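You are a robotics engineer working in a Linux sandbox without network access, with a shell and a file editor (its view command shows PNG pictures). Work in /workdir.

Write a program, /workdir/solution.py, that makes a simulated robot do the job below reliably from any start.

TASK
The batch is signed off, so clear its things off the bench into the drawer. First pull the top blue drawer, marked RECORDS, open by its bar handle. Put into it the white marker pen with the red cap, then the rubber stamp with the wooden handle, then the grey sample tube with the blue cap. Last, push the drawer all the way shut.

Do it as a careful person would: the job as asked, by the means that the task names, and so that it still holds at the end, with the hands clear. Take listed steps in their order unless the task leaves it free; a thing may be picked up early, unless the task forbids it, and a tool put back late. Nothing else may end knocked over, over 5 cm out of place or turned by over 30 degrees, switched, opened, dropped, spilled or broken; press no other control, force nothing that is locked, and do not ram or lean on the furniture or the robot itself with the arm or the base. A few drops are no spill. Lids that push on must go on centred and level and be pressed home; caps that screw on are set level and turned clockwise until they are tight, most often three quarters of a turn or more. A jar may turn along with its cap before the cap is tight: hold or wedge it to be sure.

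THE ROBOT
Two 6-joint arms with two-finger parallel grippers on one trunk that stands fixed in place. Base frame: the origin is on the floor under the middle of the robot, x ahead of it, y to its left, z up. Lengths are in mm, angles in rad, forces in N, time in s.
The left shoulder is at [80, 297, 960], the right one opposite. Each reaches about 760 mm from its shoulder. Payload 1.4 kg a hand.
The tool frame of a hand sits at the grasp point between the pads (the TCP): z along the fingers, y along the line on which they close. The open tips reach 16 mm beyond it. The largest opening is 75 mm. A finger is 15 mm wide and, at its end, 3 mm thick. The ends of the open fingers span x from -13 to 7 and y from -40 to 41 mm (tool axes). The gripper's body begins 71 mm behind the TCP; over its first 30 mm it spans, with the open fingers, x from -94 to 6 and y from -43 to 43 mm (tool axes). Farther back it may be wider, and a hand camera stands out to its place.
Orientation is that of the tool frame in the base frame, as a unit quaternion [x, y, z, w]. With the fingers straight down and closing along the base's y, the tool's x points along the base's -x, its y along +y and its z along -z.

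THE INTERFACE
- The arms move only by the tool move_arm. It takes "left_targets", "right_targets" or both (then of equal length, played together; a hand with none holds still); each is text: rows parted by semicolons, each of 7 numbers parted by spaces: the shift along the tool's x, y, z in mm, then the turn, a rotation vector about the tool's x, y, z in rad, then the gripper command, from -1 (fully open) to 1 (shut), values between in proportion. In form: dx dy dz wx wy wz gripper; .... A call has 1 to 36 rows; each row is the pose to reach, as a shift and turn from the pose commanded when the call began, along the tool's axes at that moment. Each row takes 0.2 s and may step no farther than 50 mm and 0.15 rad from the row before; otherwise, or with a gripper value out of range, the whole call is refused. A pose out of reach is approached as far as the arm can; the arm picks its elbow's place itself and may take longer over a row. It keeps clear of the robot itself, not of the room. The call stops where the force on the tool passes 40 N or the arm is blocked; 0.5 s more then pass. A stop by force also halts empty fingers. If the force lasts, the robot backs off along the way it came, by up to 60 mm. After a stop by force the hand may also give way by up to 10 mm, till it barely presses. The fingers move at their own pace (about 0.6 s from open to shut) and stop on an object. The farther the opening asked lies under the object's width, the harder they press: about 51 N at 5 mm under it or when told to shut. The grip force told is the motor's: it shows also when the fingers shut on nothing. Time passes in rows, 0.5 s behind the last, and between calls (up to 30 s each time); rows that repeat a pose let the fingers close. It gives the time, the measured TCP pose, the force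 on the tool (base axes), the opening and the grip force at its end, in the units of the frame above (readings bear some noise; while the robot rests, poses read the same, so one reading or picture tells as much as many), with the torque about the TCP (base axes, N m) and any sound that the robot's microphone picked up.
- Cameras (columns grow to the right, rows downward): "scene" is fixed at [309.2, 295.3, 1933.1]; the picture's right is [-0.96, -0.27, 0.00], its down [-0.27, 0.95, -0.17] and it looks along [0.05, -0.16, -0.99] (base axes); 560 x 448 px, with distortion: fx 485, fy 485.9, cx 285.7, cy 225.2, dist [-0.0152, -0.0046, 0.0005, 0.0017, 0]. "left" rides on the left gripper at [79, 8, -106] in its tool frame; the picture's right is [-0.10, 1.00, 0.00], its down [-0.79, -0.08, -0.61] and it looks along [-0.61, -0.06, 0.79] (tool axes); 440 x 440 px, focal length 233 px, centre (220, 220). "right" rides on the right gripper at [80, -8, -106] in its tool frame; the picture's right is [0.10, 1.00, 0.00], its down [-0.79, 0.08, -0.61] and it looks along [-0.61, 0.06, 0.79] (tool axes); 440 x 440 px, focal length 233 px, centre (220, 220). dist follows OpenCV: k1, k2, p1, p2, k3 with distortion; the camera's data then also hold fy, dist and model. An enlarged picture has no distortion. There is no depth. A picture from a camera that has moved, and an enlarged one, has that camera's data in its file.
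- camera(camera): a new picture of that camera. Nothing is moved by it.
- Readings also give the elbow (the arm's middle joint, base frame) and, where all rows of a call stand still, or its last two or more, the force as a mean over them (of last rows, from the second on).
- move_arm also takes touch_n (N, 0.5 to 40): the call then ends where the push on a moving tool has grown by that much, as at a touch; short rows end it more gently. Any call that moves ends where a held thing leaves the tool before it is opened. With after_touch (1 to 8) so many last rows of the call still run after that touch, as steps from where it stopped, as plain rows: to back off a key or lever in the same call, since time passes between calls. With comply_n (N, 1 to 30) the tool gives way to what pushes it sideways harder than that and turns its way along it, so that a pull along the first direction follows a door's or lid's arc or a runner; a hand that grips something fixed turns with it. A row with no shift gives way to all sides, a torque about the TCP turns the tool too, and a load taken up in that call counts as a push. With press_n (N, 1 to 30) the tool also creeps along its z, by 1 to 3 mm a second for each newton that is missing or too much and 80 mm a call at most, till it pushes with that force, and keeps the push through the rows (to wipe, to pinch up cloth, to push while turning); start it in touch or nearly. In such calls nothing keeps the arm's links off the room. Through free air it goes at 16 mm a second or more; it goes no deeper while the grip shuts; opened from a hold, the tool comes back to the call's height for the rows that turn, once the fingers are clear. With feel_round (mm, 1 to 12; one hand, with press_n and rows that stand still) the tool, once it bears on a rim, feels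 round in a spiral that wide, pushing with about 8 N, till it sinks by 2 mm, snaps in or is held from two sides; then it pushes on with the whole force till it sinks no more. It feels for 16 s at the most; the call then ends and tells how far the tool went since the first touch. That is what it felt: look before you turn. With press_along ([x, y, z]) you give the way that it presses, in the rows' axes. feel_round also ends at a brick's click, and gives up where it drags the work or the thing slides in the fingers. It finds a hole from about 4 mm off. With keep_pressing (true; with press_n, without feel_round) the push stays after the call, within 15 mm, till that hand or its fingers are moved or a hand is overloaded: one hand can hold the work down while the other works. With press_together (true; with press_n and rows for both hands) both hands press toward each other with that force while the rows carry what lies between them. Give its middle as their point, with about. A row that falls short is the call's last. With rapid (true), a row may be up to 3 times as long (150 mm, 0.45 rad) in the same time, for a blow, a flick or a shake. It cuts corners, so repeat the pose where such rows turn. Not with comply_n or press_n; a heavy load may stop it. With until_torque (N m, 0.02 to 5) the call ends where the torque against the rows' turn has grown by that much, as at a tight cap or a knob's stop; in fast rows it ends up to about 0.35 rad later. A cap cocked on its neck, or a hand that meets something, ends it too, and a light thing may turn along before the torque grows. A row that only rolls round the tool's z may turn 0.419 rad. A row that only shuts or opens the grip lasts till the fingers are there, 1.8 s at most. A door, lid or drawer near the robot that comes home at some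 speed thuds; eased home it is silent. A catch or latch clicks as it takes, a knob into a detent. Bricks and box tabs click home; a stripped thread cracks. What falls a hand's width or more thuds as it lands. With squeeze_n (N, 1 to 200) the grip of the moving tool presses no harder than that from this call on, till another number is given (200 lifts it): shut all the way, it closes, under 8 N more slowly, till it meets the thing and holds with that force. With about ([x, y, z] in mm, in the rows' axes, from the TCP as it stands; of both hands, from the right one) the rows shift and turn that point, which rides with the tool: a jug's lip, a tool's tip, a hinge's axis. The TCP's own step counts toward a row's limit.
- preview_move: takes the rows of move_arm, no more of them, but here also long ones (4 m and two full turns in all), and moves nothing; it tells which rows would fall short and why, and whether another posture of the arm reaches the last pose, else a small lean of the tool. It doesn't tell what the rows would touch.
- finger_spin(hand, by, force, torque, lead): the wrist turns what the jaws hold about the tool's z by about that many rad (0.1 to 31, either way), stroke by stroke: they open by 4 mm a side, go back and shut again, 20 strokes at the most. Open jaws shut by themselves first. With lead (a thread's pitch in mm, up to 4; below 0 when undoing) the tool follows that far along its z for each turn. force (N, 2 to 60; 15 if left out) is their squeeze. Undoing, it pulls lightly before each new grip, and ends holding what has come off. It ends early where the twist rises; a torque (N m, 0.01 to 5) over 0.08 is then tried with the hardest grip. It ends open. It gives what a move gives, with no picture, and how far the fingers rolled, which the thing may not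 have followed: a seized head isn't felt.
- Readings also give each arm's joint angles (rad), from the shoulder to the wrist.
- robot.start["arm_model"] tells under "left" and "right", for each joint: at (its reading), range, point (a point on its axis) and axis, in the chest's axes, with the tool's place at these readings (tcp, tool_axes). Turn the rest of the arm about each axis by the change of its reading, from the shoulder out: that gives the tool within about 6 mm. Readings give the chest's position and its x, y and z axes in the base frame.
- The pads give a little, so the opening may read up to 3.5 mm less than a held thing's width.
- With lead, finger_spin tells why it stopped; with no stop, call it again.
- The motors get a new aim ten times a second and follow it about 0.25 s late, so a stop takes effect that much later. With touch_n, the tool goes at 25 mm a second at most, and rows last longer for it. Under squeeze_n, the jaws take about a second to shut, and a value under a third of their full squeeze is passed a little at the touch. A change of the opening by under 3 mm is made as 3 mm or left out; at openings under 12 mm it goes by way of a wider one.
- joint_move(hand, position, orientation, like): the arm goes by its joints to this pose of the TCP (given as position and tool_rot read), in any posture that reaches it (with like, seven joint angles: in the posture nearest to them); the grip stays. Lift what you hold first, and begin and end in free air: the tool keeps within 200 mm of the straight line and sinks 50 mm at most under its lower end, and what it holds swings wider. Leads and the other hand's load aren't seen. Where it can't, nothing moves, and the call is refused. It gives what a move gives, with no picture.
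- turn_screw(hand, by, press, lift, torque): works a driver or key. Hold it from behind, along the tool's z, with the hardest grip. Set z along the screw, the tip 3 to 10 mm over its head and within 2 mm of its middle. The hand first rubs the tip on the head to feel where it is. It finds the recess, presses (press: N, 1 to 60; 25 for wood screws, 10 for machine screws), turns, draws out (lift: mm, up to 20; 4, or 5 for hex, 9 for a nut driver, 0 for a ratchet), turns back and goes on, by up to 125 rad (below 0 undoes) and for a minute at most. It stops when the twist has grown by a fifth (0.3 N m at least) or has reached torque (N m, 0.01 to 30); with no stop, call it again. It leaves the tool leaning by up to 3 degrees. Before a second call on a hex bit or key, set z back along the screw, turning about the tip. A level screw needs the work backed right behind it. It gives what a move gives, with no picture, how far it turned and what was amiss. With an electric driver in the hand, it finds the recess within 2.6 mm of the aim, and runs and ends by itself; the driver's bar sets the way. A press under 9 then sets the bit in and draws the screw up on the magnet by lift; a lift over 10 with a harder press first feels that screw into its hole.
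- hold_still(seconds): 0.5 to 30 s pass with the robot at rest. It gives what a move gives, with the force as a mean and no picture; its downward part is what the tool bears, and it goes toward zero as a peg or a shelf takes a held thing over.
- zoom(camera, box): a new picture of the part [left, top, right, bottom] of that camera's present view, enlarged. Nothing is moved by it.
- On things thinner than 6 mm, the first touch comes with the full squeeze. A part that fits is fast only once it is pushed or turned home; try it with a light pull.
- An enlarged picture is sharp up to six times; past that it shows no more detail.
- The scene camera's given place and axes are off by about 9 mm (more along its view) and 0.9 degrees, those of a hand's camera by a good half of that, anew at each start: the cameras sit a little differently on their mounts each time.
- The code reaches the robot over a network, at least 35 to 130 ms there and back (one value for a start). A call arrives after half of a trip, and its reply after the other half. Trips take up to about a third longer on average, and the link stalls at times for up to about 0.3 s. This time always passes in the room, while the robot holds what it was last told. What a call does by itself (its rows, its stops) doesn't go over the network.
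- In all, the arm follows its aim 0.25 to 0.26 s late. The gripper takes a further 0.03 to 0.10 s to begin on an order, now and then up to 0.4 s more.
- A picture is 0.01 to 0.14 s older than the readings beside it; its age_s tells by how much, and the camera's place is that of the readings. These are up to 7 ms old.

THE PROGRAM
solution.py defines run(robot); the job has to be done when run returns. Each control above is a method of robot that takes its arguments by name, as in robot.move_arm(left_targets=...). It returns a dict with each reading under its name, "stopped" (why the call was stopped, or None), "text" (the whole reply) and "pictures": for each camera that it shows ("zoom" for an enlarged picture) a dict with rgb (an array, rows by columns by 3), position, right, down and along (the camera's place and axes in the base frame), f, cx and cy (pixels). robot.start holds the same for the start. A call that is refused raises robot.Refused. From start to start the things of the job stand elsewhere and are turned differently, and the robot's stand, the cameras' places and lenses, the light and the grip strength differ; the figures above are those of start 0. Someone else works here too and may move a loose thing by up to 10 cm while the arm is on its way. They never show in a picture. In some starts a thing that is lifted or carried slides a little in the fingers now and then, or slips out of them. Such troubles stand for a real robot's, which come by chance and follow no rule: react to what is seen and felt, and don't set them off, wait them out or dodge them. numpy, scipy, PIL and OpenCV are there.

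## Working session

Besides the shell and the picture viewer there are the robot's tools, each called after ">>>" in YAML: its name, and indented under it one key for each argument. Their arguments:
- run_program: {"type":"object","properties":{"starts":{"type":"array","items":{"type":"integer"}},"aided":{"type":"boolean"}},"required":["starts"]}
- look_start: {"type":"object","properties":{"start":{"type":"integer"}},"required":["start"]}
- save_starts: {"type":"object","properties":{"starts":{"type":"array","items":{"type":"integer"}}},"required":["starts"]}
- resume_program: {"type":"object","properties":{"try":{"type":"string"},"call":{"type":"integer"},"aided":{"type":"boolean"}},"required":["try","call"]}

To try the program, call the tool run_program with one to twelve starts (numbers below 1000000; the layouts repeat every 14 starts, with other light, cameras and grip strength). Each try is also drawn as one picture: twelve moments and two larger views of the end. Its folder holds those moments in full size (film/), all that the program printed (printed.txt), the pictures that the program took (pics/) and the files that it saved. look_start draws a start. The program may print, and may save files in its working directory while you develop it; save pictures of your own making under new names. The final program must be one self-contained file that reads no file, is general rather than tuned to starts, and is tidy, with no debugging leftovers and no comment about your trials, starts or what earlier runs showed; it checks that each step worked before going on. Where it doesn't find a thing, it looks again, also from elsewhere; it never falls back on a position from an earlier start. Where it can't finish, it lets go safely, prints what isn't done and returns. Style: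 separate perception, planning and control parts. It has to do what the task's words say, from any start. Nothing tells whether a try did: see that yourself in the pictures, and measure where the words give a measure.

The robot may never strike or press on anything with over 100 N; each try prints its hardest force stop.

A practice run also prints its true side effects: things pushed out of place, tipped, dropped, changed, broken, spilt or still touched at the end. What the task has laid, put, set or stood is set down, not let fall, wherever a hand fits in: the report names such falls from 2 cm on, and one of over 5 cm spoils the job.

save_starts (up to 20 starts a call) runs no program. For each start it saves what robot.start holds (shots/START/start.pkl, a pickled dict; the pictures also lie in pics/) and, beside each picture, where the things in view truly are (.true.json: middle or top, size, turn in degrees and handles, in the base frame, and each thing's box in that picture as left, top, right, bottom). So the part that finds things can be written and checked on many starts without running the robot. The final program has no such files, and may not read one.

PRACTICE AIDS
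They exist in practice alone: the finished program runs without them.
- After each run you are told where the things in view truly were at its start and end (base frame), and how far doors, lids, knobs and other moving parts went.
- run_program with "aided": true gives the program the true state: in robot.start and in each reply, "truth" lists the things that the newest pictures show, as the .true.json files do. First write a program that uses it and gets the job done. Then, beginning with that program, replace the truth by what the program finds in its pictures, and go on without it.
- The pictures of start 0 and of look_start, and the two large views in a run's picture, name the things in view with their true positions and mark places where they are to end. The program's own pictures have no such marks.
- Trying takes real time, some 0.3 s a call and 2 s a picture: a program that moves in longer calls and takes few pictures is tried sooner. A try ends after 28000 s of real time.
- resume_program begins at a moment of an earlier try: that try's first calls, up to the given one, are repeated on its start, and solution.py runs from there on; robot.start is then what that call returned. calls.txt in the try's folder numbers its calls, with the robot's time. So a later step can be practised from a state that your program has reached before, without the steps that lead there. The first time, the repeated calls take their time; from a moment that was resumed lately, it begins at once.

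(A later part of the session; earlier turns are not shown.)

```bash
cd /workdir; cat dev/parts/10_models.py dev/parts/20_perception.py
```

```text
"""Clear a marker pen, a rubber stamp and a sample tube off a bench into its top drawer.

The file has five parts: models, perception, planning, control and the job itself.
Lengths are in mm and angles in rad; a pose is a 4 x 4 matrix, and most functions
take stacks of poses or postures as well as single ones.
"""
from contextlib import suppress
from copy import copy
from dataclasses import dataclass, field, replace
from functools import cached_property, partial
from itertools import product
from typing import Callable

import cv2
import numpy as np
from numpy.linalg import inv, norm
from scipy.ndimage import uniform_filter1d
from scipy.optimize import approx_fprime, least_squares
from scipy.sparse.csgraph import dijkstra
from scipy.spatial.distance import cdist
from scipy.spatial.transform import Rotation

# ======================================================================================
# Models: geometry, the arms, the furniture and the three things
# ======================================================================================

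X, Y, Z = 0, 1, 2
DEG = np.pi / 180
NO_BALLS = np.zeros((0, 4))  # a ball is a row of x, y, z and radius


def identity(shape):
    return np.zeros(shape + (4, 4)) + np.eye(4)


def shift(x=0.0, y=0.0, z=0.0):
    pose = identity(np.broadcast(x, y, z).shape)
    pose[..., 0, 3], pose[..., 1, 3], pose[..., 2, 3] = x, y, z
    return pose


def turn(axis, angle):
    i, j = (axis + 1) % 3, (axis + 2) % 3
    pose = identity(np.shape(angle))
    pose[..., i, i] = pose[..., j, j] = np.cos(angle)
    pose[..., j, i] = np.sin(angle)
    pose[..., i, j] = -np.sin(angle)
    return pose


def apply(pose, points):
    return points @ np.swapaxes(pose[..., :3, :3], -1, -2) + pose[..., None, :3, 3]


def place(pose):
    return pose[..., :3, 3]


def unit(vector):
    return vector / norm(vector, axis=-1, keepdims=True)


def rotation_vector(pose):
    return Rotation.from_matrix(pose[..., :3, :3]).as_rotvec()


def nudged(pose, offset, rotation):
    """The pose shifted, and turned about its own origin, along the outer frame's axes."""
    result = shift(*offset) @ pose
    result[:3, :3] = Rotation.from_rotvec(rotation).as_matrix() @ pose[:3, :3]
    return result


def combinations(*values):
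    return [grid.ravel() for grid in np.meshgrid(*values, indexing="ij")]


def balls_along(start, end, radius, count):
    return np.c_[np.linspace(start, end, count), np.full(count, radius)]


def moved_balls(pose, balls):
    centres = apply(pose, balls[:, :3])
    return np.concatenate([centres, np.broadcast_to(balls[:, 3:], centres.shape[:-1] + (1,))], -1)


POINTING_DOWN = turn(Y, np.pi)
WIDEST_GAP = 75.0
TIP_REACH = 16.0
JOINT_LOW = np.array([-2.583, -1.536, 0.48, -1.536, 0.035, -2.059])  # the elbow is kept bent
JOINT_HIGH = np.array([3.019, 2.059, 3.054, 1.536, 3.107, 2.059])
# Sections through a finger, from tip to root: tool z, least and greatest tool x, thickness.
FINGER_SECTIONS = ((16, -12, 5, 3), (0, -26, 5, 7), (-17, -39, 5, 12), (-34, -53, 5, 17), (-62, -92, 5, 25))


def finger_corners(gap, side):
    return np.array([(x, side * (gap / 2 + y), z) for z, low, high, thick in FINGER_SECTIONS
                     for x in (low, high) for y in (0, thick)])


def finger_balls(gap):
    rows = []
    for count, (z, low, high, thick) in zip((2, 3, 3, 3, 4), FINGER_SECTIONS):
        r = max(thick / 2, 3)
        for y in (-(gap + thick) / 2, (gap + thick) / 2):
            rows.append(balls_along((low + r, y, min(z, 13)), (high - r, y, min(z, 13)), r, count))
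    return np.concatenate(rows)


class ArmModel:
    """Kinematics and shape of one arm. Postures are motor readings; `errors` holds what the hand camera
    has shown about how the true arm differs from them: six joint offsets and a shift of the foot."""

    UPPER_ARM, FOREARM, WRIST, HAND = 264.0, (245.0, 0.0, 60.0), 74.0, (44.0, 0.0, 166.3)

    def __init__(self, side, mount):
        self.side, self.sign = side, 1 if side == "left" else -1
        self.mount = mount  # the hand camera in the tool frame
        self.foot = np.array([60.0, 300.0 * self.sign, 960.0])
        self.errors = np.zeros(9)
        rail = [balls_along((x, -31, -79), (x, 31, -79), 15, 3) for x in (-9, -32, -56, -79)]
        motor = balls_along((-44, 0, -115), (-44, 0, -175), 32, 3)
        stalk = balls_along((0, 4 * self.sign, -124), (70, 8 * self.sign, -124), 8, 5)
        self.hand_balls = np.concatenate(rail + [motor, stalk, [(99, 8 * self.sign, -121, 22)]])

    def links(self, posture, errors=None):
        errors = self.errors if errors is None else errors
        q = np.moveaxis(posture + errors[:6], -1, 0)
        base = shift(*(self.foot + errors[6:])) @ turn(Z, -self.sign * q[0])
        upper = base @ shift(20) @ turn(Y, q[1])
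        fore = upper @ shift(z=self.UPPER_ARM) @ turn(Y, q[2] - np.pi / 2)
        wrist = fore @ shift(*self.FOREARM) @ turn(Y, q[3])
        roll = wrist @ shift(self.WRIST) @ turn(Z, self.sign * (q[4] - np.pi / 2)) @ turn(X, -self.sign * q[5])
        return upper, fore, wrist, roll @ (turn(Y, np.pi / 2) @ shift(*self.HAND))

    def tool(self, posture, errors=None):
        return self.links(posture, errors)[-1]

    def solve(self, tool):
        """The posture that gives a tool pose; NaN where it is too far away."""
        centre = place(tool @ shift(*-np.array(self.HAND))) - self.foot - self.errors[6:]
        heading = np.arctan2(centre[..., 1], centre[..., 0])
        m = turn(Z, -heading) @ tool @ turn(Y, -np.pi / 2)
        pitch = np.arctan2(-m[..., 2, 0], m[..., 0, 0])
        yaw = np.arcsin(np.clip(m[..., 1, 0], -1, 1))
        roll = np.arctan2(-m[..., 1, 2], m[..., 1, 1])
        out = norm(centre[..., :2], axis=-1) - 20 - self.WRIST * np.cos(pitch)
        up = centre[..., 2] + self.WRIST * np.sin(pitch)
        a, b = self.UPPER_ARM, norm(self.FOREARM)
        cosine = (out ** 2 + up ** 2 - a * a - b * b) / (2 * a * b)
        bend = np.arccos(np.where(abs(cosine) < 1, cosine, np.nan))
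        shoulder = np.arctan2(out, up) - np.arctan2(b * np.sin(bend), a + b * np.cos(bend))
        elbow = bend + np.arctan2(self.FOREARM[2], self.FOREARM[0])
        return np.stack([-self.sign * heading, shoulder, elbow, pitch - shoulder - elbow + np.pi / 2,
                         np.pi / 2 + self.sign * yaw, -self.sign * roll], -1) - self.errors[:6]

    def body_balls(self, posture):
        """Balls that cover the upper arm, the forearm with the wrist, and the hand; and the tool pose."""
        upper, fore, wrist, tool = self.links(posture)
        fore_balls = np.r_[[(0, 0, 0, 46)], balls_along((30, 0, 50), (245, 0, 60), 40, 5)]
        wrist_balls = np.array([(30, 0, 15, 42), (74, 0, 60, 42)], float)
        return (moved_balls(upper, balls_along((0, 0, 90), (0, 0, 210), 32, 3)),
                np.concatenate([moved_balls(fore, fore_balls), moved_balls(wrist, wrist_balls)], -2),
                moved_balls(tool, self.hand_balls), tool)


def joint_room(posture):
    """How far a posture is from the nearest joint limit; negative if it cannot be taken."""
    return np.nan_to_num(np.minimum(posture - JOINT_LOW, JOINT_HIGH - posture), nan=-1.0).min(-1)


# Boxes are (x from, x to, y from, y to, z from, z to). The robot's own are in the base frame.
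ROBOT_BOXES = np.array([(-65, 175, -415, 415, 860, 893), (-70, 110, -70, 70, 0, 860),
                        (-65, -5, -30, 30, 893, 1420), (-150, 130, -150, 150, 1420, 1750)], float)

# The bench frame lies on the floor under the middle of the shut drawer's bar, which is in line
# with the bench's front edge: x runs into the bench and y along it to the left.
BENCH_TOP, BENCH_RIGHT_END, FREE_DEPTH = 850.0, -380.0, 300.0
BAR_HEIGHTS, BAR_HALF_LENGTH, BAR_THICKNESS = (742.0, 621.0), 107.0, 12.0
DRAWER_FLOOR, DRAWER_HALF_WIDTH = 677.0, 260.0
FRONT_FACE, FRONT_BACK, FRONT_HALF_WIDTH, FRONT_TOP = 36.0, 58.0, 290.0, 782.0
WORKTOP = (0, 750, BENCH_RIGHT_END, 2000, 818, BENCH_TOP)
CABINETS = (FRONT_FACE, 750, BENCH_RIGHT_END, 2000, 0, 818)
LOWER_BARS = (-8, 40, -115, 115, 0, 630)
DOOR_HANDLES = (-8, 40, 600, 1000, 0, 818)
INSTRUMENTS = (FREE_DEPTH, 750, -55, 2000, BENCH_TOP, 1010)
BACK_ROW = (480, 750, -55, 2000, BENCH_TOP, 1400)
CONTROL_BOX = (128, 750, -385, -50, BENCH_TOP, 1200)
SIDE_TABLE = (-20, 750, -1300, BENCH_RIGHT_END, 0, 1200)
FURNITURE = (WORKTOP, CABINETS, LOWER_BARS, DOOR_HANDLES, INSTRUMENTS, BACK_ROW, CONTROL_BOX, SIDE_TABLE)
OVER_THE_THINGS = (-20, FREE_DEPTH, BENCH_RIGHT_END, 2000, BENCH_TOP, 948)
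UNEXPLORED_BENCH = ((-20, 750, -3000, 3000, 0, 948), (128, 750, -3000, 3000, 0, 1200))


def lathe(*profile):
    """Points round the z axis for (z, radius) pairs."""
    angle = np.arange(24) * 15 * DEG
    return np.concatenate([np.c_[r * np.cos(angle), r * np.sin(angle), np.full(24, z)] for z, r in profile])


def bevelled_block(half_x, half_y, low, high, bevel):
    half = np.array([half_x, half_y, (high - low) / 2]) - bevel
    corner = half + bevel * unit(np.array(combinations(*[[0.0, 1.0]] * 3)).T[1:])
    return np.concatenate([corner * s for s in np.array(combinations(*[[-1, 1]] * 3)).T]) + (0, 0, (low + high) / 2)


@dataclass(frozen=True, eq=False)
class Kind:
    """The shape of a thing, in a frame whose z is its long axis."""
    name: str
    colour: str
    parts: tuple          # convex point sets that together make its coloured portion
    plain: tuple          # convex point sets of other colours, which hide the coloured ones behind them
    labels: tuple         # the same, for places that may or may not bear a label
    balls: np.ndarray     # cover for keeping clear of it
    rests: tuple          # its poses on a level surface at height 0
    standing_grip: tuple  # height and width where it is taken when it stands
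    lying_grip: tuple     # the middle, half length and width of the stretch where it is taken when it lies


ON_ITS_SIDE = turn(Y, np.pi / 2)
MARKER = Kind(
    "marker pen", "red",
    (lathe((18, 9.5), (64.5, 9.5), (67.5, 7.4)), lathe((-67.5, 7.6), (-66.5, 8.3), (-61.5, 8.3))),
    (lathe((-61.5, 8.6), (18, 9)),), (),
    balls_along((0, 0, -58), (0, 0, 58), 10, 9),
    (shift(z=8.8) @ ON_ITS_SIDE,), (), (0, 48, 17))
STAMP = Kind(
    "rubber stamp", "wood",
    (bevelled_block(31, 16, 4.5, 18.5, 4), lathe((18.5, 8.5), (36.5, 6.6)),
     lathe((36.5, 6.6), (54.4, 13.4), (59.5, 15.1), (67.8, 14.5), (72, 11.8), (78, 0.5))),
    (), tuple(bevelled_block(25, 0.5, 4, 15, 0.5) + (0, y, 0) for y in (-16.5, 16.5)),
    np.r_[balls_along((-18, 0, 8), (18, 0, 8), 18, 3), [(0, 0, 36, 10), (0, 0, 63, 15.5)]],
    (np.eye(4), shift(z=16) @ ON_ITS_SIDE @ turn(Z, np.pi / 2), shift(z=31) @ turn(Y, 107 * DEG)),
    (63, 30), (60, 0, 30))
TUBE = Kind(
    "sample tube", "blue",
    (lathe((83, 16.4), (96.5, 16.4), (97, 15.9)),),
    (lathe((0, 14), (83, 14)),), (),
    balls_along((0, 0, 12), (0, 0, 85), 17, 5),
    (np.eye(4), shift(z=14) @ turn(Y, 88.5 * DEG)),
    (89, 32.5), (52, 12, 28))
KINDS = (MARKER, STAMP, TUBE)


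def stands(pose):
    return pose[2, 2] > 0.8


def on_bench(pose):
    return pose[Z, 3] > BENCH_TOP - 50


def heading_of(pose):
    """The turn about the vertical that brings a rest pose to this pose."""
    direction = pose[:3, X] if stands(pose) else pose[:3, Z]
    return np.arctan2(direction[1], direction[0])


def rest_of(kind, pose):
    level = turn(Z, -heading_of(pose)) @ pose
    return max(kind.rests, key=lambda rest: 3 * rest[2, 2] * level[2, 2] + 3 * rest[0, 2] * level[0, 2]
               + abs(rest[2, 0] * level[2, 0]) + abs(rest[2, 1] * level[2, 1]))


def middle_of(kind, pose):
    return apply(pose, kind.balls[:, :3]).mean(-2)


def drawer_boxes(opening):
    """The drawer's floor, its bar, its front and its sides."""
    back, side = FRONT_BACK - opening, DRAWER_HALF_WIDTH
    return ((back, 60, -side, side, 650, DRAWER_FLOOR),
            (-7 - opening, FRONT_FACE - opening, -114, 114, BAR_HEIGHTS[0] - 7, BAR_HEIGHTS[0] + 7),
            (FRONT_FACE - opening, back, -FRONT_HALF_WIDTH, FRONT_HALF_WIDTH, 650, FRONT_TOP),
            (back, 60, side, side + 20, 650, 775), (back, 60, -side - 20, -side, 650, 775))


class World:
    """What is known of the room: the bench frame, how far the drawer is out and where the things are."""

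    def __init__(self):
        self.bench = None
        self.drawer_found = False
        self.opening = 0.0
        self.things = {}
        self.anchors = {}  # where each thing was first seen since it last moved
        self.handled = set()  # the things that may have fallen over
        self.vain_tools = []  # the poses in which a thing could not be taken or set down

    def put(self, kind, pose, anchored=False):
        self.things[kind] = pose
        if not anchored:
            self.anchors[kind] = pose

    def forget(self, kind):
        self.things.pop(kind, None)
        self.anchors.pop(kind, None)

    def without(self, *kinds):
        world = copy(self)
        world.things = {kind: pose for kind, pose in self.things.items() if kind not in kinds}
        return world

    def beneath(self, kind, pose):
        """Where a thing comes to rest if it sinks straight down from a pose."""
        level = BENCH_TOP if self.local(middle_of(kind, pose))[0] > -5 else DRAWER_FLOOR
        return shift(*place(pose)[:2], level) @ turn(Z, heading_of(pose)) @ rest_of(kind, pose)

    def local(self, points):
        return apply(inv(self.bench), np.reshape(points, (-1, 3))).reshape(np.shape(points))

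    def furniture(self):
        return FURNITURE + drawer_boxes(self.opening) if self.drawer_found else UNEXPLORED_BENCH

    def supports(self, pose):
        """The furniture that a thing at this pose rests on."""
        return (WORKTOP, CABINETS) if on_bench(pose) else drawer_boxes(self.opening)[:1]

    def bench_inset(self, points):
        """How far points lie within the free part of the bench, seen from above."""
        x, y, _ = np.moveaxis(self.local(points), -1, 0)
        inset = np.minimum(x, FREE_DEPTH + 30 - x)
        if not self.drawer_found:
            return inset
        return np.minimum.reduce([inset, y - BENCH_RIGHT_END, np.maximum(y - CONTROL_BOX[3], CONTROL_BOX[0] - x)])

    def drawer_inset(self, points):
        x, y, _ = np.moveaxis(self.local(points), -1, 0)
        return np.minimum.reduce([x - FRONT_BACK + self.opening, 120 - x, DRAWER_HALF_WIDTH - abs(y)])

    def inset(self, points):
        return np.maximum(self.bench_inset(points), self.drawer_inset(points))

    def open_to_view(self, point, eye):
        """Whether a point in the drawer can be seen past the edge of the worktop."""
        point, eye = self.local(np.array([point, eye]))
        return eye[Z] < BENCH_TOP or point[X] + (eye - point)[X] * (BENCH_TOP - point[Z]) / (eye - point)[Z] < 20

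    def in_drawer(self, kind):
        return kind in self.things and not on_bench(self.things[kind])

    def thing_balls(self, kinds):
        return np.concatenate([NO_BALLS] + [moved_balls(self.things[k], k.balls) for k in kinds])
< truncated lines 345-575 >
...n sorted(pixels, key=lambda pixel: norm(pixel - self.picture.project(place(self.known)[None])[0]))

    def outlines(self, seen):
        return [self.picture.pixels(apply(seen, part)) for part in self.kind.parts]

    def in_front(self, covers, part, seen):
        """The outlines of those covers that lie on the camera's side of a part."""
        eye = -place(seen) @ seen[:3, :3]
        joints = [np.clip(cover.mean(0), part.min(0), part.max(0)) for cover in covers]
        return [self.picture.pixels(apply(seen, cover)) for cover, joint in zip(covers, joints)
                if (eye - joint) @ (cover.mean(0) - joint) > 0]

    def bare_areas(self, seen):
        """Where the picture should show each coloured part."""
        kind, fill = self.kind, self.picture.fill
        return [fill([outline]) & self.free & ~fill(self.in_front(kind.plain + kind.labels, part, seen))
                for part, outline in zip(kind.parts, self.outlines(seen))]

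    def misfit(self, edges, seen):
        """How far each edge point lies outside the outline."""
        misfit = np.inf
        for part, outline in zip(self.kind.parts, self.outlines(seen)):
            hidden = [-outline_distance(cover, edges) for cover in self.in_front(self.kind.plain, part, seen)]
            misfit = np.minimum(misfit, np.max([outline_distance(outline, edges)] + hidden, 0))
        for label in self.in_front(self.kind.labels, self.kind.parts[0], seen):
            misfit = np.where(outline_distance(label, edges) < 1.5, np.maximum(misfit, 0), misfit)
        return misfit

    def patches_near(self, seen, reach):
        """The mask of all patches whose middles lie within so many mm of the coloured parts."""
        apart = np.min([outline_distance(outline, self.middles) for outline in self.outlines(seen)], 0)
        return self.patches[apart < reach * self.picture.focal[0] / norm(place(seen))].any(0)

    def centred(self, pose, mask):
        """The pose, slid on its level so that what shows of the thing has the same middle as the mask."""
        model = np.any(self.bare_areas(self.to_camera @ pose), 0)
        if not (model.any() and mask.any()):
            return pose
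        height = apply(pose, np.concatenate(self.kind.parts))[:, 2].mean()
        expected, found = (self.picture.on_level(middle_pixel(area), height) for area in (model, mask))
        return shift(*np.clip(found - expected, -40, 40)[:2]) @ pose

    def may_rest(self, pose, slack):
        """Whether the thing could be seen resting at a pose, with so much doubt about the edges."""
        world, middle = self.world, middle_of(self.kind, pose)
        if on_bench(pose):
            return world.bench_inset(middle) > -slack
        return (self.kind in world.handled and world.drawer_inset(middle) > -slack
                and world.open_to_view(middle - slack / 2 * world.bench[:3, X], place(self.picture.pose)))

    def rest_poses(self, patch, pixel):
        """For each way to rest, on the bench or in the drawer, that might give this patch: poses all round."""
        picture, result = self.picture, []
        coloured = np.concatenate(self.kind.parts[:1] if self.kind is MARKER else self.kind.parts)
        for level, rest in product((BENCH_TOP, DRAWER_FLOOR), self.kind.rests[:None if self.kind in self.world.handled else 1]):
            middle = apply(rest, (coloured.min(0) + coloured.max(0))[None] / 2)[0]
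            spot = picture.on_level(pixel, level + middle[Z])
            poses = shift(*spot[:2], level) @ turn(Z, np.arange(24) * 15 * DEG) @ shift(*-middle[:2]) @ rest
            area = picture.fill(self.outlines(self.to_camera @ poses[0])).sum()
            possible = any(self.may_rest(pose, 50 if picture.doubts else 20) for pose in poses[::6])
            if possible and 0.25 < patch.sum() / max(area, 1) < 2.5:
                result.append(poses)
        return result

    def guesses(self, patch, pixel):
        """The likeliest poses for a patch."""
        def likeness(pose):
            mask = self.patches_near(self.to_camera @ pose, 18)
            model = np.any(self.bare_areas(self.to_camera @ self.centred(pose, mask)), 0)
            return np.count_nonzero(model & mask) / max(np.count_nonzero(model | mask), 1) * mask.sum() / patch.sum()

        peaks = []
        for poses in self.rest_poses(patch, pixel):
            score = np.array([likeness(pose) for pose in poses])
            peak = (score >= np.roll(score, 1)) & (score >= np.roll(score, -1)) & (score > 0.3)
            peaks += sorted(zip(score[peak], poses[peak]), key=lambda item: -item[0])[:3]
        return [pose for _, pose in sorted(peaks, key=lambda item: -item[0])[:5]]

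    def refine(self, guess, reach, least_shown):
        """The Fit from a first guess that is up to `reach` off, and its quality (1 at best)."""
        picture, mask = self.picture, self.patches_near(self.to_camera @ guess, reach)
        edges = edge_points(mask, self.free)
        edges = edges[::len(edges) // 200 + 1]
        if len(edges) < 25:
            return None, 0.0

        def residuals(seen):
            return edge_residuals(self.misfit(edges, seen), 0.5)

        fit = fit_level_pose(picture, residuals, self.centred(guess, mask), (60, 60, 1))
        fitting = abs(self.misfit(edges, inv(picture.camera(fit.errors)) @ fit.pose)) < 4
        if fitting.mean() < 0.6:
            return None, 0.0
        edges = edges[fitting]
        fit = fit_level_pose(picture, residuals, fit.pose, (60, 60, 1), fit.errors)
        anchor = self.world.anchors.get(self.kind)
        if picture.doubts and anchor is not None and same_place(self.kind, fit.pose, anchor, 70):
            unmoved = fit_level_pose(picture, residuals, fit.pose, (4, 4, 1), fit.errors, anchor)
            fit = replace(unmoved, anchored=True) if unmoved.cost < fit.cost + 7 else fit
        if not self.may_rest(fit.pose, 20) or fit.errors @ fit.errors > 22:
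            return None, 0.0
        fallen = self.kind.standing_grip and not stands(fit.pose)
        overlap = self.overlap(inv(picture.camera(fit.errors)) @ fit.pose, least_shown)
        return fit, overlap - fit.cost / 250 - 0.05 * bool(fallen)

    def overlap(self, seen, least_shown):
        """How well the patches and the thing's coloured parts cover each other, where the picture shows them.
        It has to show about half of the thing, and the share `least_shown` of each part."""
        outlines, bare, mask = self.outlines(seen), self.bare_areas(seen), self.patches_near(seen, 6)
        whole = np.array([cv2.contourArea(cv2.convexHull(outline.astype(np.float32))) for outline in outlines])
        areas = [self.picture.fill([outline]) & self.free for outline in outlines]
        shown = np.sum(areas, (1, 2))
        missing = any(area.sum() > 12 and (area & grown(mask, 1)).sum() < 0.25 * area.sum() for area in bare)
        if missing or shown.sum() < 0.45 * whole.sum() or np.any(shown < least_shown * whole):
            return 0.0
        core = ~grown(~np.any(bare, 0), 1)
        return 1 - ((core & ~mask).sum() + (mask & ~grown(np.any(areas, 0), 1)).sum()) / max(core.sum(), 1)


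class FingertipFinder:
    """Finds how far the hand camera sits from its given place, by the outline of the open fingers."""

    def __init__(self, mount):
        self.given = mount
        self.shifts = np.array(combinations(*[np.arange(-15, 15.1, 1.2)] * 3)).T
        self.evidence = np.zeros(len(self.shifts))
        corners = np.array([FINGER_OUTLINE * (1, side, 1) for side in (-1, 1)])
        self.points = np.linspace(corners[:, :-1], corners[:, 1:], 9)[1::2].reshape(-1, 3)
        self.tangents = np.tile(np.diff(corners, axis=1).reshape(-1, 3), (4, 1))

    def add(self, picture):
        """Takes in one more picture and gives the camera's mount."""
        to_camera = inv(self.given)
        tangent = unit(picture.pixels(apply(to_camera, self.points + 0.01 * self.tangents))
                       - picture.pixels(apply(to_camera, self.points)))
        where = picture.pixels(apply(to_camera, self.points - self.shifts[:, None])).astype(np.float32)
        by_x, by_y = (cv2.remap(slope, where[..., 0], where[..., 1], cv2.INTER_LINEAR)
                      for slope in np.gradient(picture.log_rgb, axis=(1, 0)))
        self.evidence += np.sqrt(norm(by_x * tangent[:, 1:] - by_y * tangent[:, :1], axis=-1)).mean(1)
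        merit = self.evidence / self.evidence.max() - (norm(self.shifts, axis=1) / 22) ** 4
        weights = np.maximum(merit - merit.max() + 0.03, 0)
        weights[norm(self.shifts - self.shifts[np.argmax(merit)], axis=1) > 4] = 0
        return shift(*np.average(self.shifts, 0, weights)) @ self.given


def hidden_by_hand(picture, mount, gap):
    outline = FINGER_OUTLINE + (0, (gap - WIDEST_GAP) / 2, 0)
    tip, root = outline[:7], np.r_[outline[[0, 6, 7]], finger_corners(gap, 1)[-4:]]
    body = np.array(combinations((-94, 8), (-52, 52), (-60, -95))).T
    parts = [part * (1, side, 1) for part in (tip, root) for side in (-1, 1)] + [body]
    covered = grown(picture.fill(picture.pixels(apply(inv(mount), part)) for part in parts), 5)
    covered[int(0.7 * len(covered)):] = True
    return covered


class HandCamera:
    """Prepares an arm's pictures and keeps the arm's model true to them, as a Kalman filter does."""

    FIRST_DOUBT = np.r_[np.array([2.0, 2.5, 3.0, 4.0, 2.5, 2.5]) * DEG, 12, 12, 5]

    def __init__(self, arm):
        self.arm = arm
        self.fingertips = FingertipFinder(arm.mount)
        self.root = np.diag(self.FIRST_DOUBT)
        self.posture = None

    def picture(self, data, posture, gap):
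        picture = Picture.from_reply(data)
        if gap > WIDEST_GAP - 2:
            self.arm.mount = self.fingertips.add(picture)
        moved = 0.0 if self.posture is None else min(norm(posture - self.posture), 2.0)
        drift = self.FIRST_DOUBT * (0.07 + 0.25 * moved)
        self.root = np.linalg.cholesky(self.root @ self.root.T + np.diag(drift ** 2))
        self.posture = posture
        return replace(picture, camera=self.pose, doubts=9, covered=hidden_by_hand(picture, self.arm.mount, gap))

    def pose(self, errors):
        return self.arm.tool(self.posture, self.arm.errors + self.root @ errors) @ self.arm.mount

    def learn(self, fit):
        self.arm.errors = self.arm.errors + self.root @ fit.errors
        self.root = self.root @ np.linalg.cholesky(fit.covariance)


def find_bars(picture, bench, span):
    """Fits the bench frame to the drawers' bars: long grey ridges on blue, with no blue over the top one.
    The search covers `span` to either side of the frame's origin. Gives a Fit or None."""
    y, z = np.arange(-span - 200, span + 200, 3.0), np.arange(380, 990, 2.5)
    slopes = np.arange(-0.21, 0.22, 0.015)
    pivot = np.clip(apply(inv(bench), place(picture.pose)[None])[0, 1], -span, span)
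    blue_mask = np.where(picture.free, picture.colours["cabinet"], np.nan)

    def plane(slope):
        return apply(bench, np.stack(np.broadcast_arrays(0, y, z[:, None] + slope * (y - pivot)), -1))

    blue = np.array([picture.sample(blue_mask, plane(slope), np.nan) for slope in slopes])
    ridge = np.nan_to_num(np.minimum(np.roll(blue, 6, 1), np.roll(blue, -6, 1)) - blue).clip(0)
    length = uniform_filter1d(ridge, 64, axis=2, mode="constant")
    over = uniform_filter1d(uniform_filter1d(np.nan_to_num(blue), 64, axis=2), 16, axis=1)
    merit = length - 2 * np.roll(over, -48, 1) - abs(z - BAR_HEIGHTS[0])[:, None] / 600
    merit[:, abs(z - BAR_HEIGHTS[0]) > 95] = -1
    merit[:, :, abs(y) > span + 60] = -1
    tilt, row, column = np.unravel_index(np.argmax(merit), merit.shape)
    if merit[tilt, row, column] < 0.22:
        return None

    edges = edge_points(picture.colours["cabinet"], picture.free)
    rays = picture.rays(edges)
    to_bench = inv(bench) @ picture.pose
    hits = plane_hits(to_bench, rays)
    sides, ends = [], []
    for height in BAR_HEIGHTS:
        rows = np.flatnonzero(abs(z - z[row] - height + BAR_HEIGHTS[0]) < (1 if height == BAR_HEIGHTS[0] else 35))
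        t, r = np.unravel_index(np.argmax(length[:, rows, column]), (len(slopes), len(rows)))
        if length[t, rows[r], column] < 0.22:
            continue
        line = np.nan_to_num(blue[t, rows[r]], nan=-1)
        first, last = longest_run(uniform_filter1d(ridge[t, rows[r]], 9) > 0.3, line)
        above = hits[:, 2] - z[rows[r]] - slopes[t] * (hits[:, 1] - pivot)
        own = np.flatnonzero((abs(above) < 15) & (hits[:, 1] > y[first] + 15) & (hits[:, 1] < y[last] - 15))
        own = own[::len(own) // 100 + 1]
        sides.append(np.c_[rays[own], np.full(len(own), height), np.sign(above[own])])
        for end, way in ((first, -1), (last, 1)):
            beyond = line[np.clip(end + way * np.arange(2, 9), 0, len(y) - 1)]
            if beyond.min() >= 0 and beyond.mean() > 0.7:
                ends.append((*picture.rays(picture.project(plane(slopes[t])[None, rows[r], end]))[0], way))
    return fit_bars(picture, bench, np.concatenate(sides), np.reshape(ends, (-1, 4)), span)


def plane_hits(camera, rays):
    """Where rays of a camera, posed in the bench frame, meet the plane of the bars."""
    ways = rays @ camera[:3, :3].T
    return place(camera) - ways * camera[0, 3] / np.maximum(ways[:, :1], 1e-3)


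def longest_run(ridge, blue):
    """The first and last index of the longest stretch of ridge, carried on for as long as it is not blue."""
    bounds = np.flatnonzero(np.diff(np.r_[0, ridge, 0])).reshape(-1, 2)
    middle = int(bounds[np.argmax(np.diff(bounds))].mean()) if len(bounds) else 0
    stops = np.flatnonzero((uniform_filter1d(blue.clip(0), 3) > 0.6) | (blue < 0))
    return stops[stops < middle].max(initial=-1) + 1, stops[stops > middle].min(initial=len(blue)) - 1


def fit_bars(picture, bench, sides, ends, span):
    """`sides` holds rays that graze a bar, with its height and the side; `ends` rays to a bar's end, with the way."""
    def side_misfit(seen):
        camera = inv(seen)
        ways = sides[:, :3] @ camera[:3, :3].T
        to_bar = np.c_[np.full(len(sides), -camera[0, 3]), sides[:, 3] - camera[2, 3]]
        passing = (to_bar[:, 0] * ways[:, 2] - to_bar[:, 1] * ways[:, 0]) / norm(ways[:, ::2], axis=1)
        return (passing * sides[:, 4] - BAR_THICKNESS / 2) / norm(to_bar, axis=1) * picture.focal[0]

    def residuals(seen):
        end_misfit = plane_hits(inv(seen), ends[:, :3])[:, 1] - ends[:, 3] * BAR_HALF_LENGTH
        return np.r_[edge_residuals(side_misfit(seen), 1.0), softened(end_misfit / 5)]

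    searching = span > 100
    if len(sides) < 30 or (searching and len(set(ends[:, 3])) < 2):
        return None
    fit = fit_level_pose(picture, residuals, bench, (4, span, 0.012) if searching else (1, 6, 0.004))
    misfit = side_misfit(inv(picture.camera(fit.errors)) @ fit.pose)
    return fit if np.median(abs(misfit - np.median(misfit))) < 1.0 and fit.errors @ fit.errors < 40 else None
```

```bash
cd /workdir; sed -n 335,346p dev/parts/10_models.py; sed -n 1,235p dev/parts/20_perception.py
```

```text
    def open_to_view(self, point, eye):
        """Whether a point in the drawer can be seen past the edge of the worktop."""
        point, eye = self.local(np.array([point, eye]))
        return eye[Z] < BENCH_TOP or point[X] + (eye - point)[X] * (BENCH_TOP - point[Z]) / (eye - point)[Z] < 20

    def in_drawer(self, kind):
        return kind in self.things and not on_bench(self.things[kind])

    def thing_balls(self, kinds):
        return np.concatenate([NO_BALLS] + [moved_balls(self.things[k], k.balls) for k in kinds])


# ======================================================================================
# Perception: the bench edge, the drawer's bars, the things and the hand's own fingertips
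# ======================================================================================

# The outline of an open finger as the hand camera sees it, in the tool frame.
FINGER_OUTLINE = np.array([(-33, 38.4, -17), (-22, 38.4, 0), (-9.5, 38.4, 16), (5, 38.4, 16), (5, 40, 16),
                           (5, 43, 0), (5, 45.5, -12), (5, 50.5, -24)])


@dataclass(frozen=True, eq=False)
class Picture:
    """A picture without distortion. `camera` gives its pose for a vector of `doubts` unit-sized errors."""
    rgb: np.ndarray
    focal: np.ndarray
    centre: np.ndarray
    camera: Callable
    doubts: int = 0
    covered: np.ndarray = False  # where the hand hides the room

    @classmethod
    def from_reply(cls, data):
        focal, centre = np.array([data["f"], data.get("fy", data["f"])]), np.array([data["cx"], data["cy"]]) - 0.5
        rgb = np.ascontiguousarray(data["rgb"])
        if data.get("dist") is not None:
            matrix = np.array([[focal[0], 0, centre[0]], [0, focal[1], centre[1]], [0, 0, 1]])
            rgb = cv2.undistort(rgb, matrix, np.array(data["dist"], float))
        pose = shift(*data["position"])
        pose[:3, :3] = Rotation.from_matrix(np.c_[data["right"], data["down"], data["along"]]).as_matrix()
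        return cls(rgb, focal, centre, lambda errors: pose)

    @property
    def pose(self):
        return self.camera(np.zeros(self.doubts))

    def pixels(self, seen):
        """Where points given in the camera frame show."""
        return seen[..., :2] / np.maximum(seen[..., 2:], 5) * self.focal + self.centre

    def project(self, points):
        return self.pixels(apply(inv(self.pose), points))

    def rays(self, pixels):
        return np.c_[(pixels - self.centre) / self.focal, np.ones(len(pixels))]

    def on_level(self, pixel, height):
        ray = self.pose[:3, :3] @ self.rays(np.array([pixel]))[0]
        return place(self.pose) + ray * (height - self.pose[2, 3]) / min(ray[2], -0.01)

    def sample(self, image, points, outside=0.0):
        where = self.project(points).astype(np.float32)
        return cv2.remap(image.astype(np.float32), where[..., 0], where[..., 1], cv2.INTER_LINEAR, borderValue=outside)

    def fill(self, pixel_sets):
        mask = np.zeros(self.rgb.shape[:2], np.uint8)
        for pixels in pixel_sets:
            hull = cv2.convexHull(np.clip(pixels, -2000, 2000).astype(np.float32))
            cv2.fillConvexPoly(mask, np.round(hull * 16).astype(np.int32), 1, shift=4)
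        return mask > 0

    @cached_property
    def free(self):
        free = np.zeros(self.rgb.shape[:2], bool)
        free[3:-3, 3:-3] = True
        return free & ~np.asarray(self.covered)

    @cached_property
    def log_rgb(self):
        return np.log(cv2.GaussianBlur(self.rgb.astype(np.float32), (0, 0), 0.8) + 6)

    @cached_property
    def chroma(self):
        """The log ratios of red and of blue to green, with the room's grey as the zero."""
        green = self.log_rgb[..., 1]
        a, b = self.log_rgb[..., 0] - green, self.log_rgb[..., 2] - green
        grey = (abs(a) < 0.2) & (abs(b + 0.07) < 0.22) & (b - a < 0.17) & (green > np.percentile(green, 40))
        return (a - np.median(a[grey]), b - np.median(b[grey])) if grey.any() else (a, b)

    @cached_property
    def colours(self):
        a, b = self.chroma
        return {"red": (a > 0.36) & (b > -0.45 * a),
                "wood": (a - b > 0.33) & (a > 0.1) & (-b > 0.55 * a) & (-b < 2.4 * a),
                "blue": (b - a > 0.42) & (b > 0.25),
                "cabinet": b - a > 0.21}


def grown(mask, by):
    return cv2.dilate(mask.astype(np.uint8), cv2.getStructuringElement(cv2.MORPH_ELLIPSE, (2 * by + 1,) * 2)) > 0


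def middle_pixel(mask):
    moments = cv2.moments(mask.view(np.uint8))
    return np.array([moments["m10"], moments["m01"]]) / moments["m00"]


def edge_points(mask, free):
    """The points between pixels where a mask ends."""
    y1, x1 = np.nonzero((mask[:, 1:] != mask[:, :-1]) & free[:, 1:] & free[:, :-1])
    y2, x2 = np.nonzero((mask[1:] != mask[:-1]) & free[1:] & free[:-1])
    return np.r_[np.c_[x1 + 0.5, y1], np.c_[x2, y2 + 0.5]]


def softened(misfit, scale=1.0):
    """Residuals that grow only with the root of a large misfit."""
    return misfit / (1 + (misfit / scale) ** 2) ** 0.25


def edge_residuals(misfit, bleed):
    """Residuals for an outline's misfits in pixels. A long outline counts as 30 points, and it may lie about
    `bleed` inside or outside all round, as blur and threshold have it."""
    all_round = np.clip(misfit, -4 * bleed, 4 * bleed).mean()
    return np.r_[softened(misfit - all_round) * np.sqrt(30 / max(len(misfit), 30)), all_round / bleed]


@dataclass(frozen=True)
class Fit:
    pose: np.ndarray
    errors: np.ndarray      # of the camera, in units of its doubts
    covariance: np.ndarray  # of these errors
    cost: float
    anchored: bool = False  # the thing is where it was first seen


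def fit_level_pose(picture, residuals, guess, leash, errors=0.0, anchor=None):
    """Slides and turns a pose on its level, and corrects the camera, till the residuals (a function of the
    pose in the camera frame) are least. `leash` tells how sure x, y and heading are, round the anchor."""
    n = picture.doubts
    frame = shift(*place(guess)) @ turn(Z, heading_of(guess))
    in_frame = inv(frame) @ guess
    start, expected = np.zeros(n + 3), np.zeros(n + 3)
    start[:n] = errors
    if anchor is not None:
        expected[n:n + 2] = place(inv(frame) @ anchor)[:2] / leash[:2]

    def pose_for(x):
        dx, dy, angle = x[n:] * leash
        return frame @ shift(dx, dy) @ turn(Z, angle) @ in_frame

    def all_residuals(x):
        return np.r_[x - expected, residuals(inv(picture.camera(x[:n])) @ pose_for(x))]

    found = least_squares(all_residuals, start, lambda x: approx_fprime(x, all_residuals, 1e-3), ftol=1e-3, max_nfev=30)
    return Fit(pose_for(found.x), found.x[:n], inv(found.jac.T @ found.jac)[:n, :n], found.cost)


def find_bench(picture):
    """The bench frame, up to a shift along the edge, from the longest step from dark floor to bright top."""
    along, out = np.arange(-900, 900, 6.0), np.arange(280, 900, 3.0)
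    grid = np.stack(np.broadcast_arrays(out[:, None], along, BENCH_TOP), -1)
    brightness = np.where(picture.free & picture.rgb.any(-1), picture.log_rgb[..., 1], np.nan)

    def best_line(heading):
        image = picture.sample(brightness, apply(turn(Z, heading), grid), np.nan)
        step = np.nan_to_num(np.clip(image[4:] - image[:-4], -0.3, 0.3)).sum(1)
        row = np.argmax(step)
        near = np.arange(max(row - 3, 0), min(row + 4, len(step)))
        return step[row], heading, np.average(out[near + 2], weights=np.maximum(step[near], 1e-6) ** 3)

    coarse = max(map(best_line, np.arange(-150, 150, 1.0) * DEG))[1]
    strength, heading, distance = max(map(best_line, coarse + np.arange(-1, 1, 0.1) * DEG))
    return turn(Z, heading) @ shift(distance) if strength > 10 else None


def find_front_end(picture, world):
    """How far along the bench the right end of the open drawer's blue front lies from where it is thought
    to be; None if it doesn't show."""
    x, y = np.arange(-20, 41, 3.0), np.arange(-110, 111, 2.0)
    grid = np.stack(np.broadcast_arrays(FRONT_FACE - world.opening + x[:, None], y - FRONT_HALF_WIDTH, FRONT_TOP), -1)
    a, b = picture.chroma
    blue = uniform_filter1d(picture.sample(b - a, apply(world.bench, grid)), 4, axis=0)
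    along = uniform_filter1d(blue[np.argmax(blue[:, -25:].mean(1))], 16)
    step = along[24:-8] - along[8:-24]
    return y[16 + np.argmax(step)] if step.max() > 0.12 else None


def outline_distance(pixels, points):
    """Signed distance of points from the convex outline round some pixels."""
    hull = pixels[cv2.convexHull(pixels.astype(np.float32), returnPoints=False)[:, 0]]
    side = np.roll(hull, -1, 0) - hull
    normal = side[:, ::-1] * (1, -1) / (norm(side, axis=1, keepdims=True) + 1e-9)
    return (points @ normal.T - np.sum(hull * normal, 1)).max(1)


def same_place(kind, pose, other, within):
    return norm(middle_of(kind, pose) - middle_of(kind, other)) < within and stands(pose) == stands(other)


class ThingFinder:
    """Finds one thing in one picture, by fitting its outline to the patches of its colour.
    `seen` stands for a pose of the thing in the camera frame."""

    def __init__(self, picture, world, kind):
        self.picture, self.world, self.kind = picture, world, kind
        self.known, self.to_camera = world.things.get(kind), inv(picture.pose)
        mask = (picture.colours[kind.colour] & picture.free).astype(np.uint8)
        mask = cv2.morphologyEx(mask, cv2.MORPH_CLOSE, np.ones((3, 3), np.uint8))
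        outlines = sorted(cv2.findContours(mask, cv2.RETR_EXTERNAL, cv2.CHAIN_APPROX_NONE)[0], key=cv2.contourArea)
        patches = [cv2.drawContours(np.zeros_like(mask), [outline], 0, 1, -1) > 0 for outline in outlines[:-25:-1]]
        self.patches = np.array([patch for patch in patches if patch.sum() >= 5], bool).reshape(-1, *mask.shape)
        self.middles = np.reshape([middle_pixel(patch) for patch in self.patches], (-1, 2))
        behind_others = np.zeros_like(mask)
        for *centre, radius in moved_balls(self.to_camera, world.thing_balls(set(world.things) - {kind})):
            if centre[2] > 20:
                pixel = picture.pixels(np.array(centre)).astype(int).tolist()
                cv2.circle(behind_others, pixel, int((radius + 4) * picture.focal[0] / centre[2]), 1, -1)
        self.free = picture.free & ((mask > 0) | (behind_others == 0))

    def find(self):
        """The Fit, or None. The place where the thing was last is tried first; elsewhere more of it must show."""
        best, best_quality = None, 0.75
        if self.known is not None:
            fit, quality = self.refine(self.known, 28, 0.0)
            if quality > 0.8 and same_place(self.kind, fit.pose, self.known, 70):
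                return fit
        for patch, pixel in zip(self.patches[:5], self.middles):
            for guess in self.guesses(patch, pixel):
                fit, quality = self.refine(guess, 18, 0.4)
                if quality > best_quality:
                    best, best_quality = fit, quality
                if quality > 0.95:
                    break
        return best

    def likely_pixels(self):
        """The middles of the patches that might be the thing, the nearest to where it was first."""
        pixels = [pixel for patch, pixel in zip(self.patches, self.middles) if self.rest_poses(patch, pixel)]
        if self.known is None:
            return pixels
        return sorted(pixels, key=lambda pixel: norm(pixel - self.picture.project(place(self.known)[None])[0]))

    def outlines(self, seen):
        return [self.picture.pixels(apply(seen, part)) for part in self.kind.parts]

    def in_front(self, covers, part, seen):
        """The outlines of those covers that lie on the camera's side of a part."""
```

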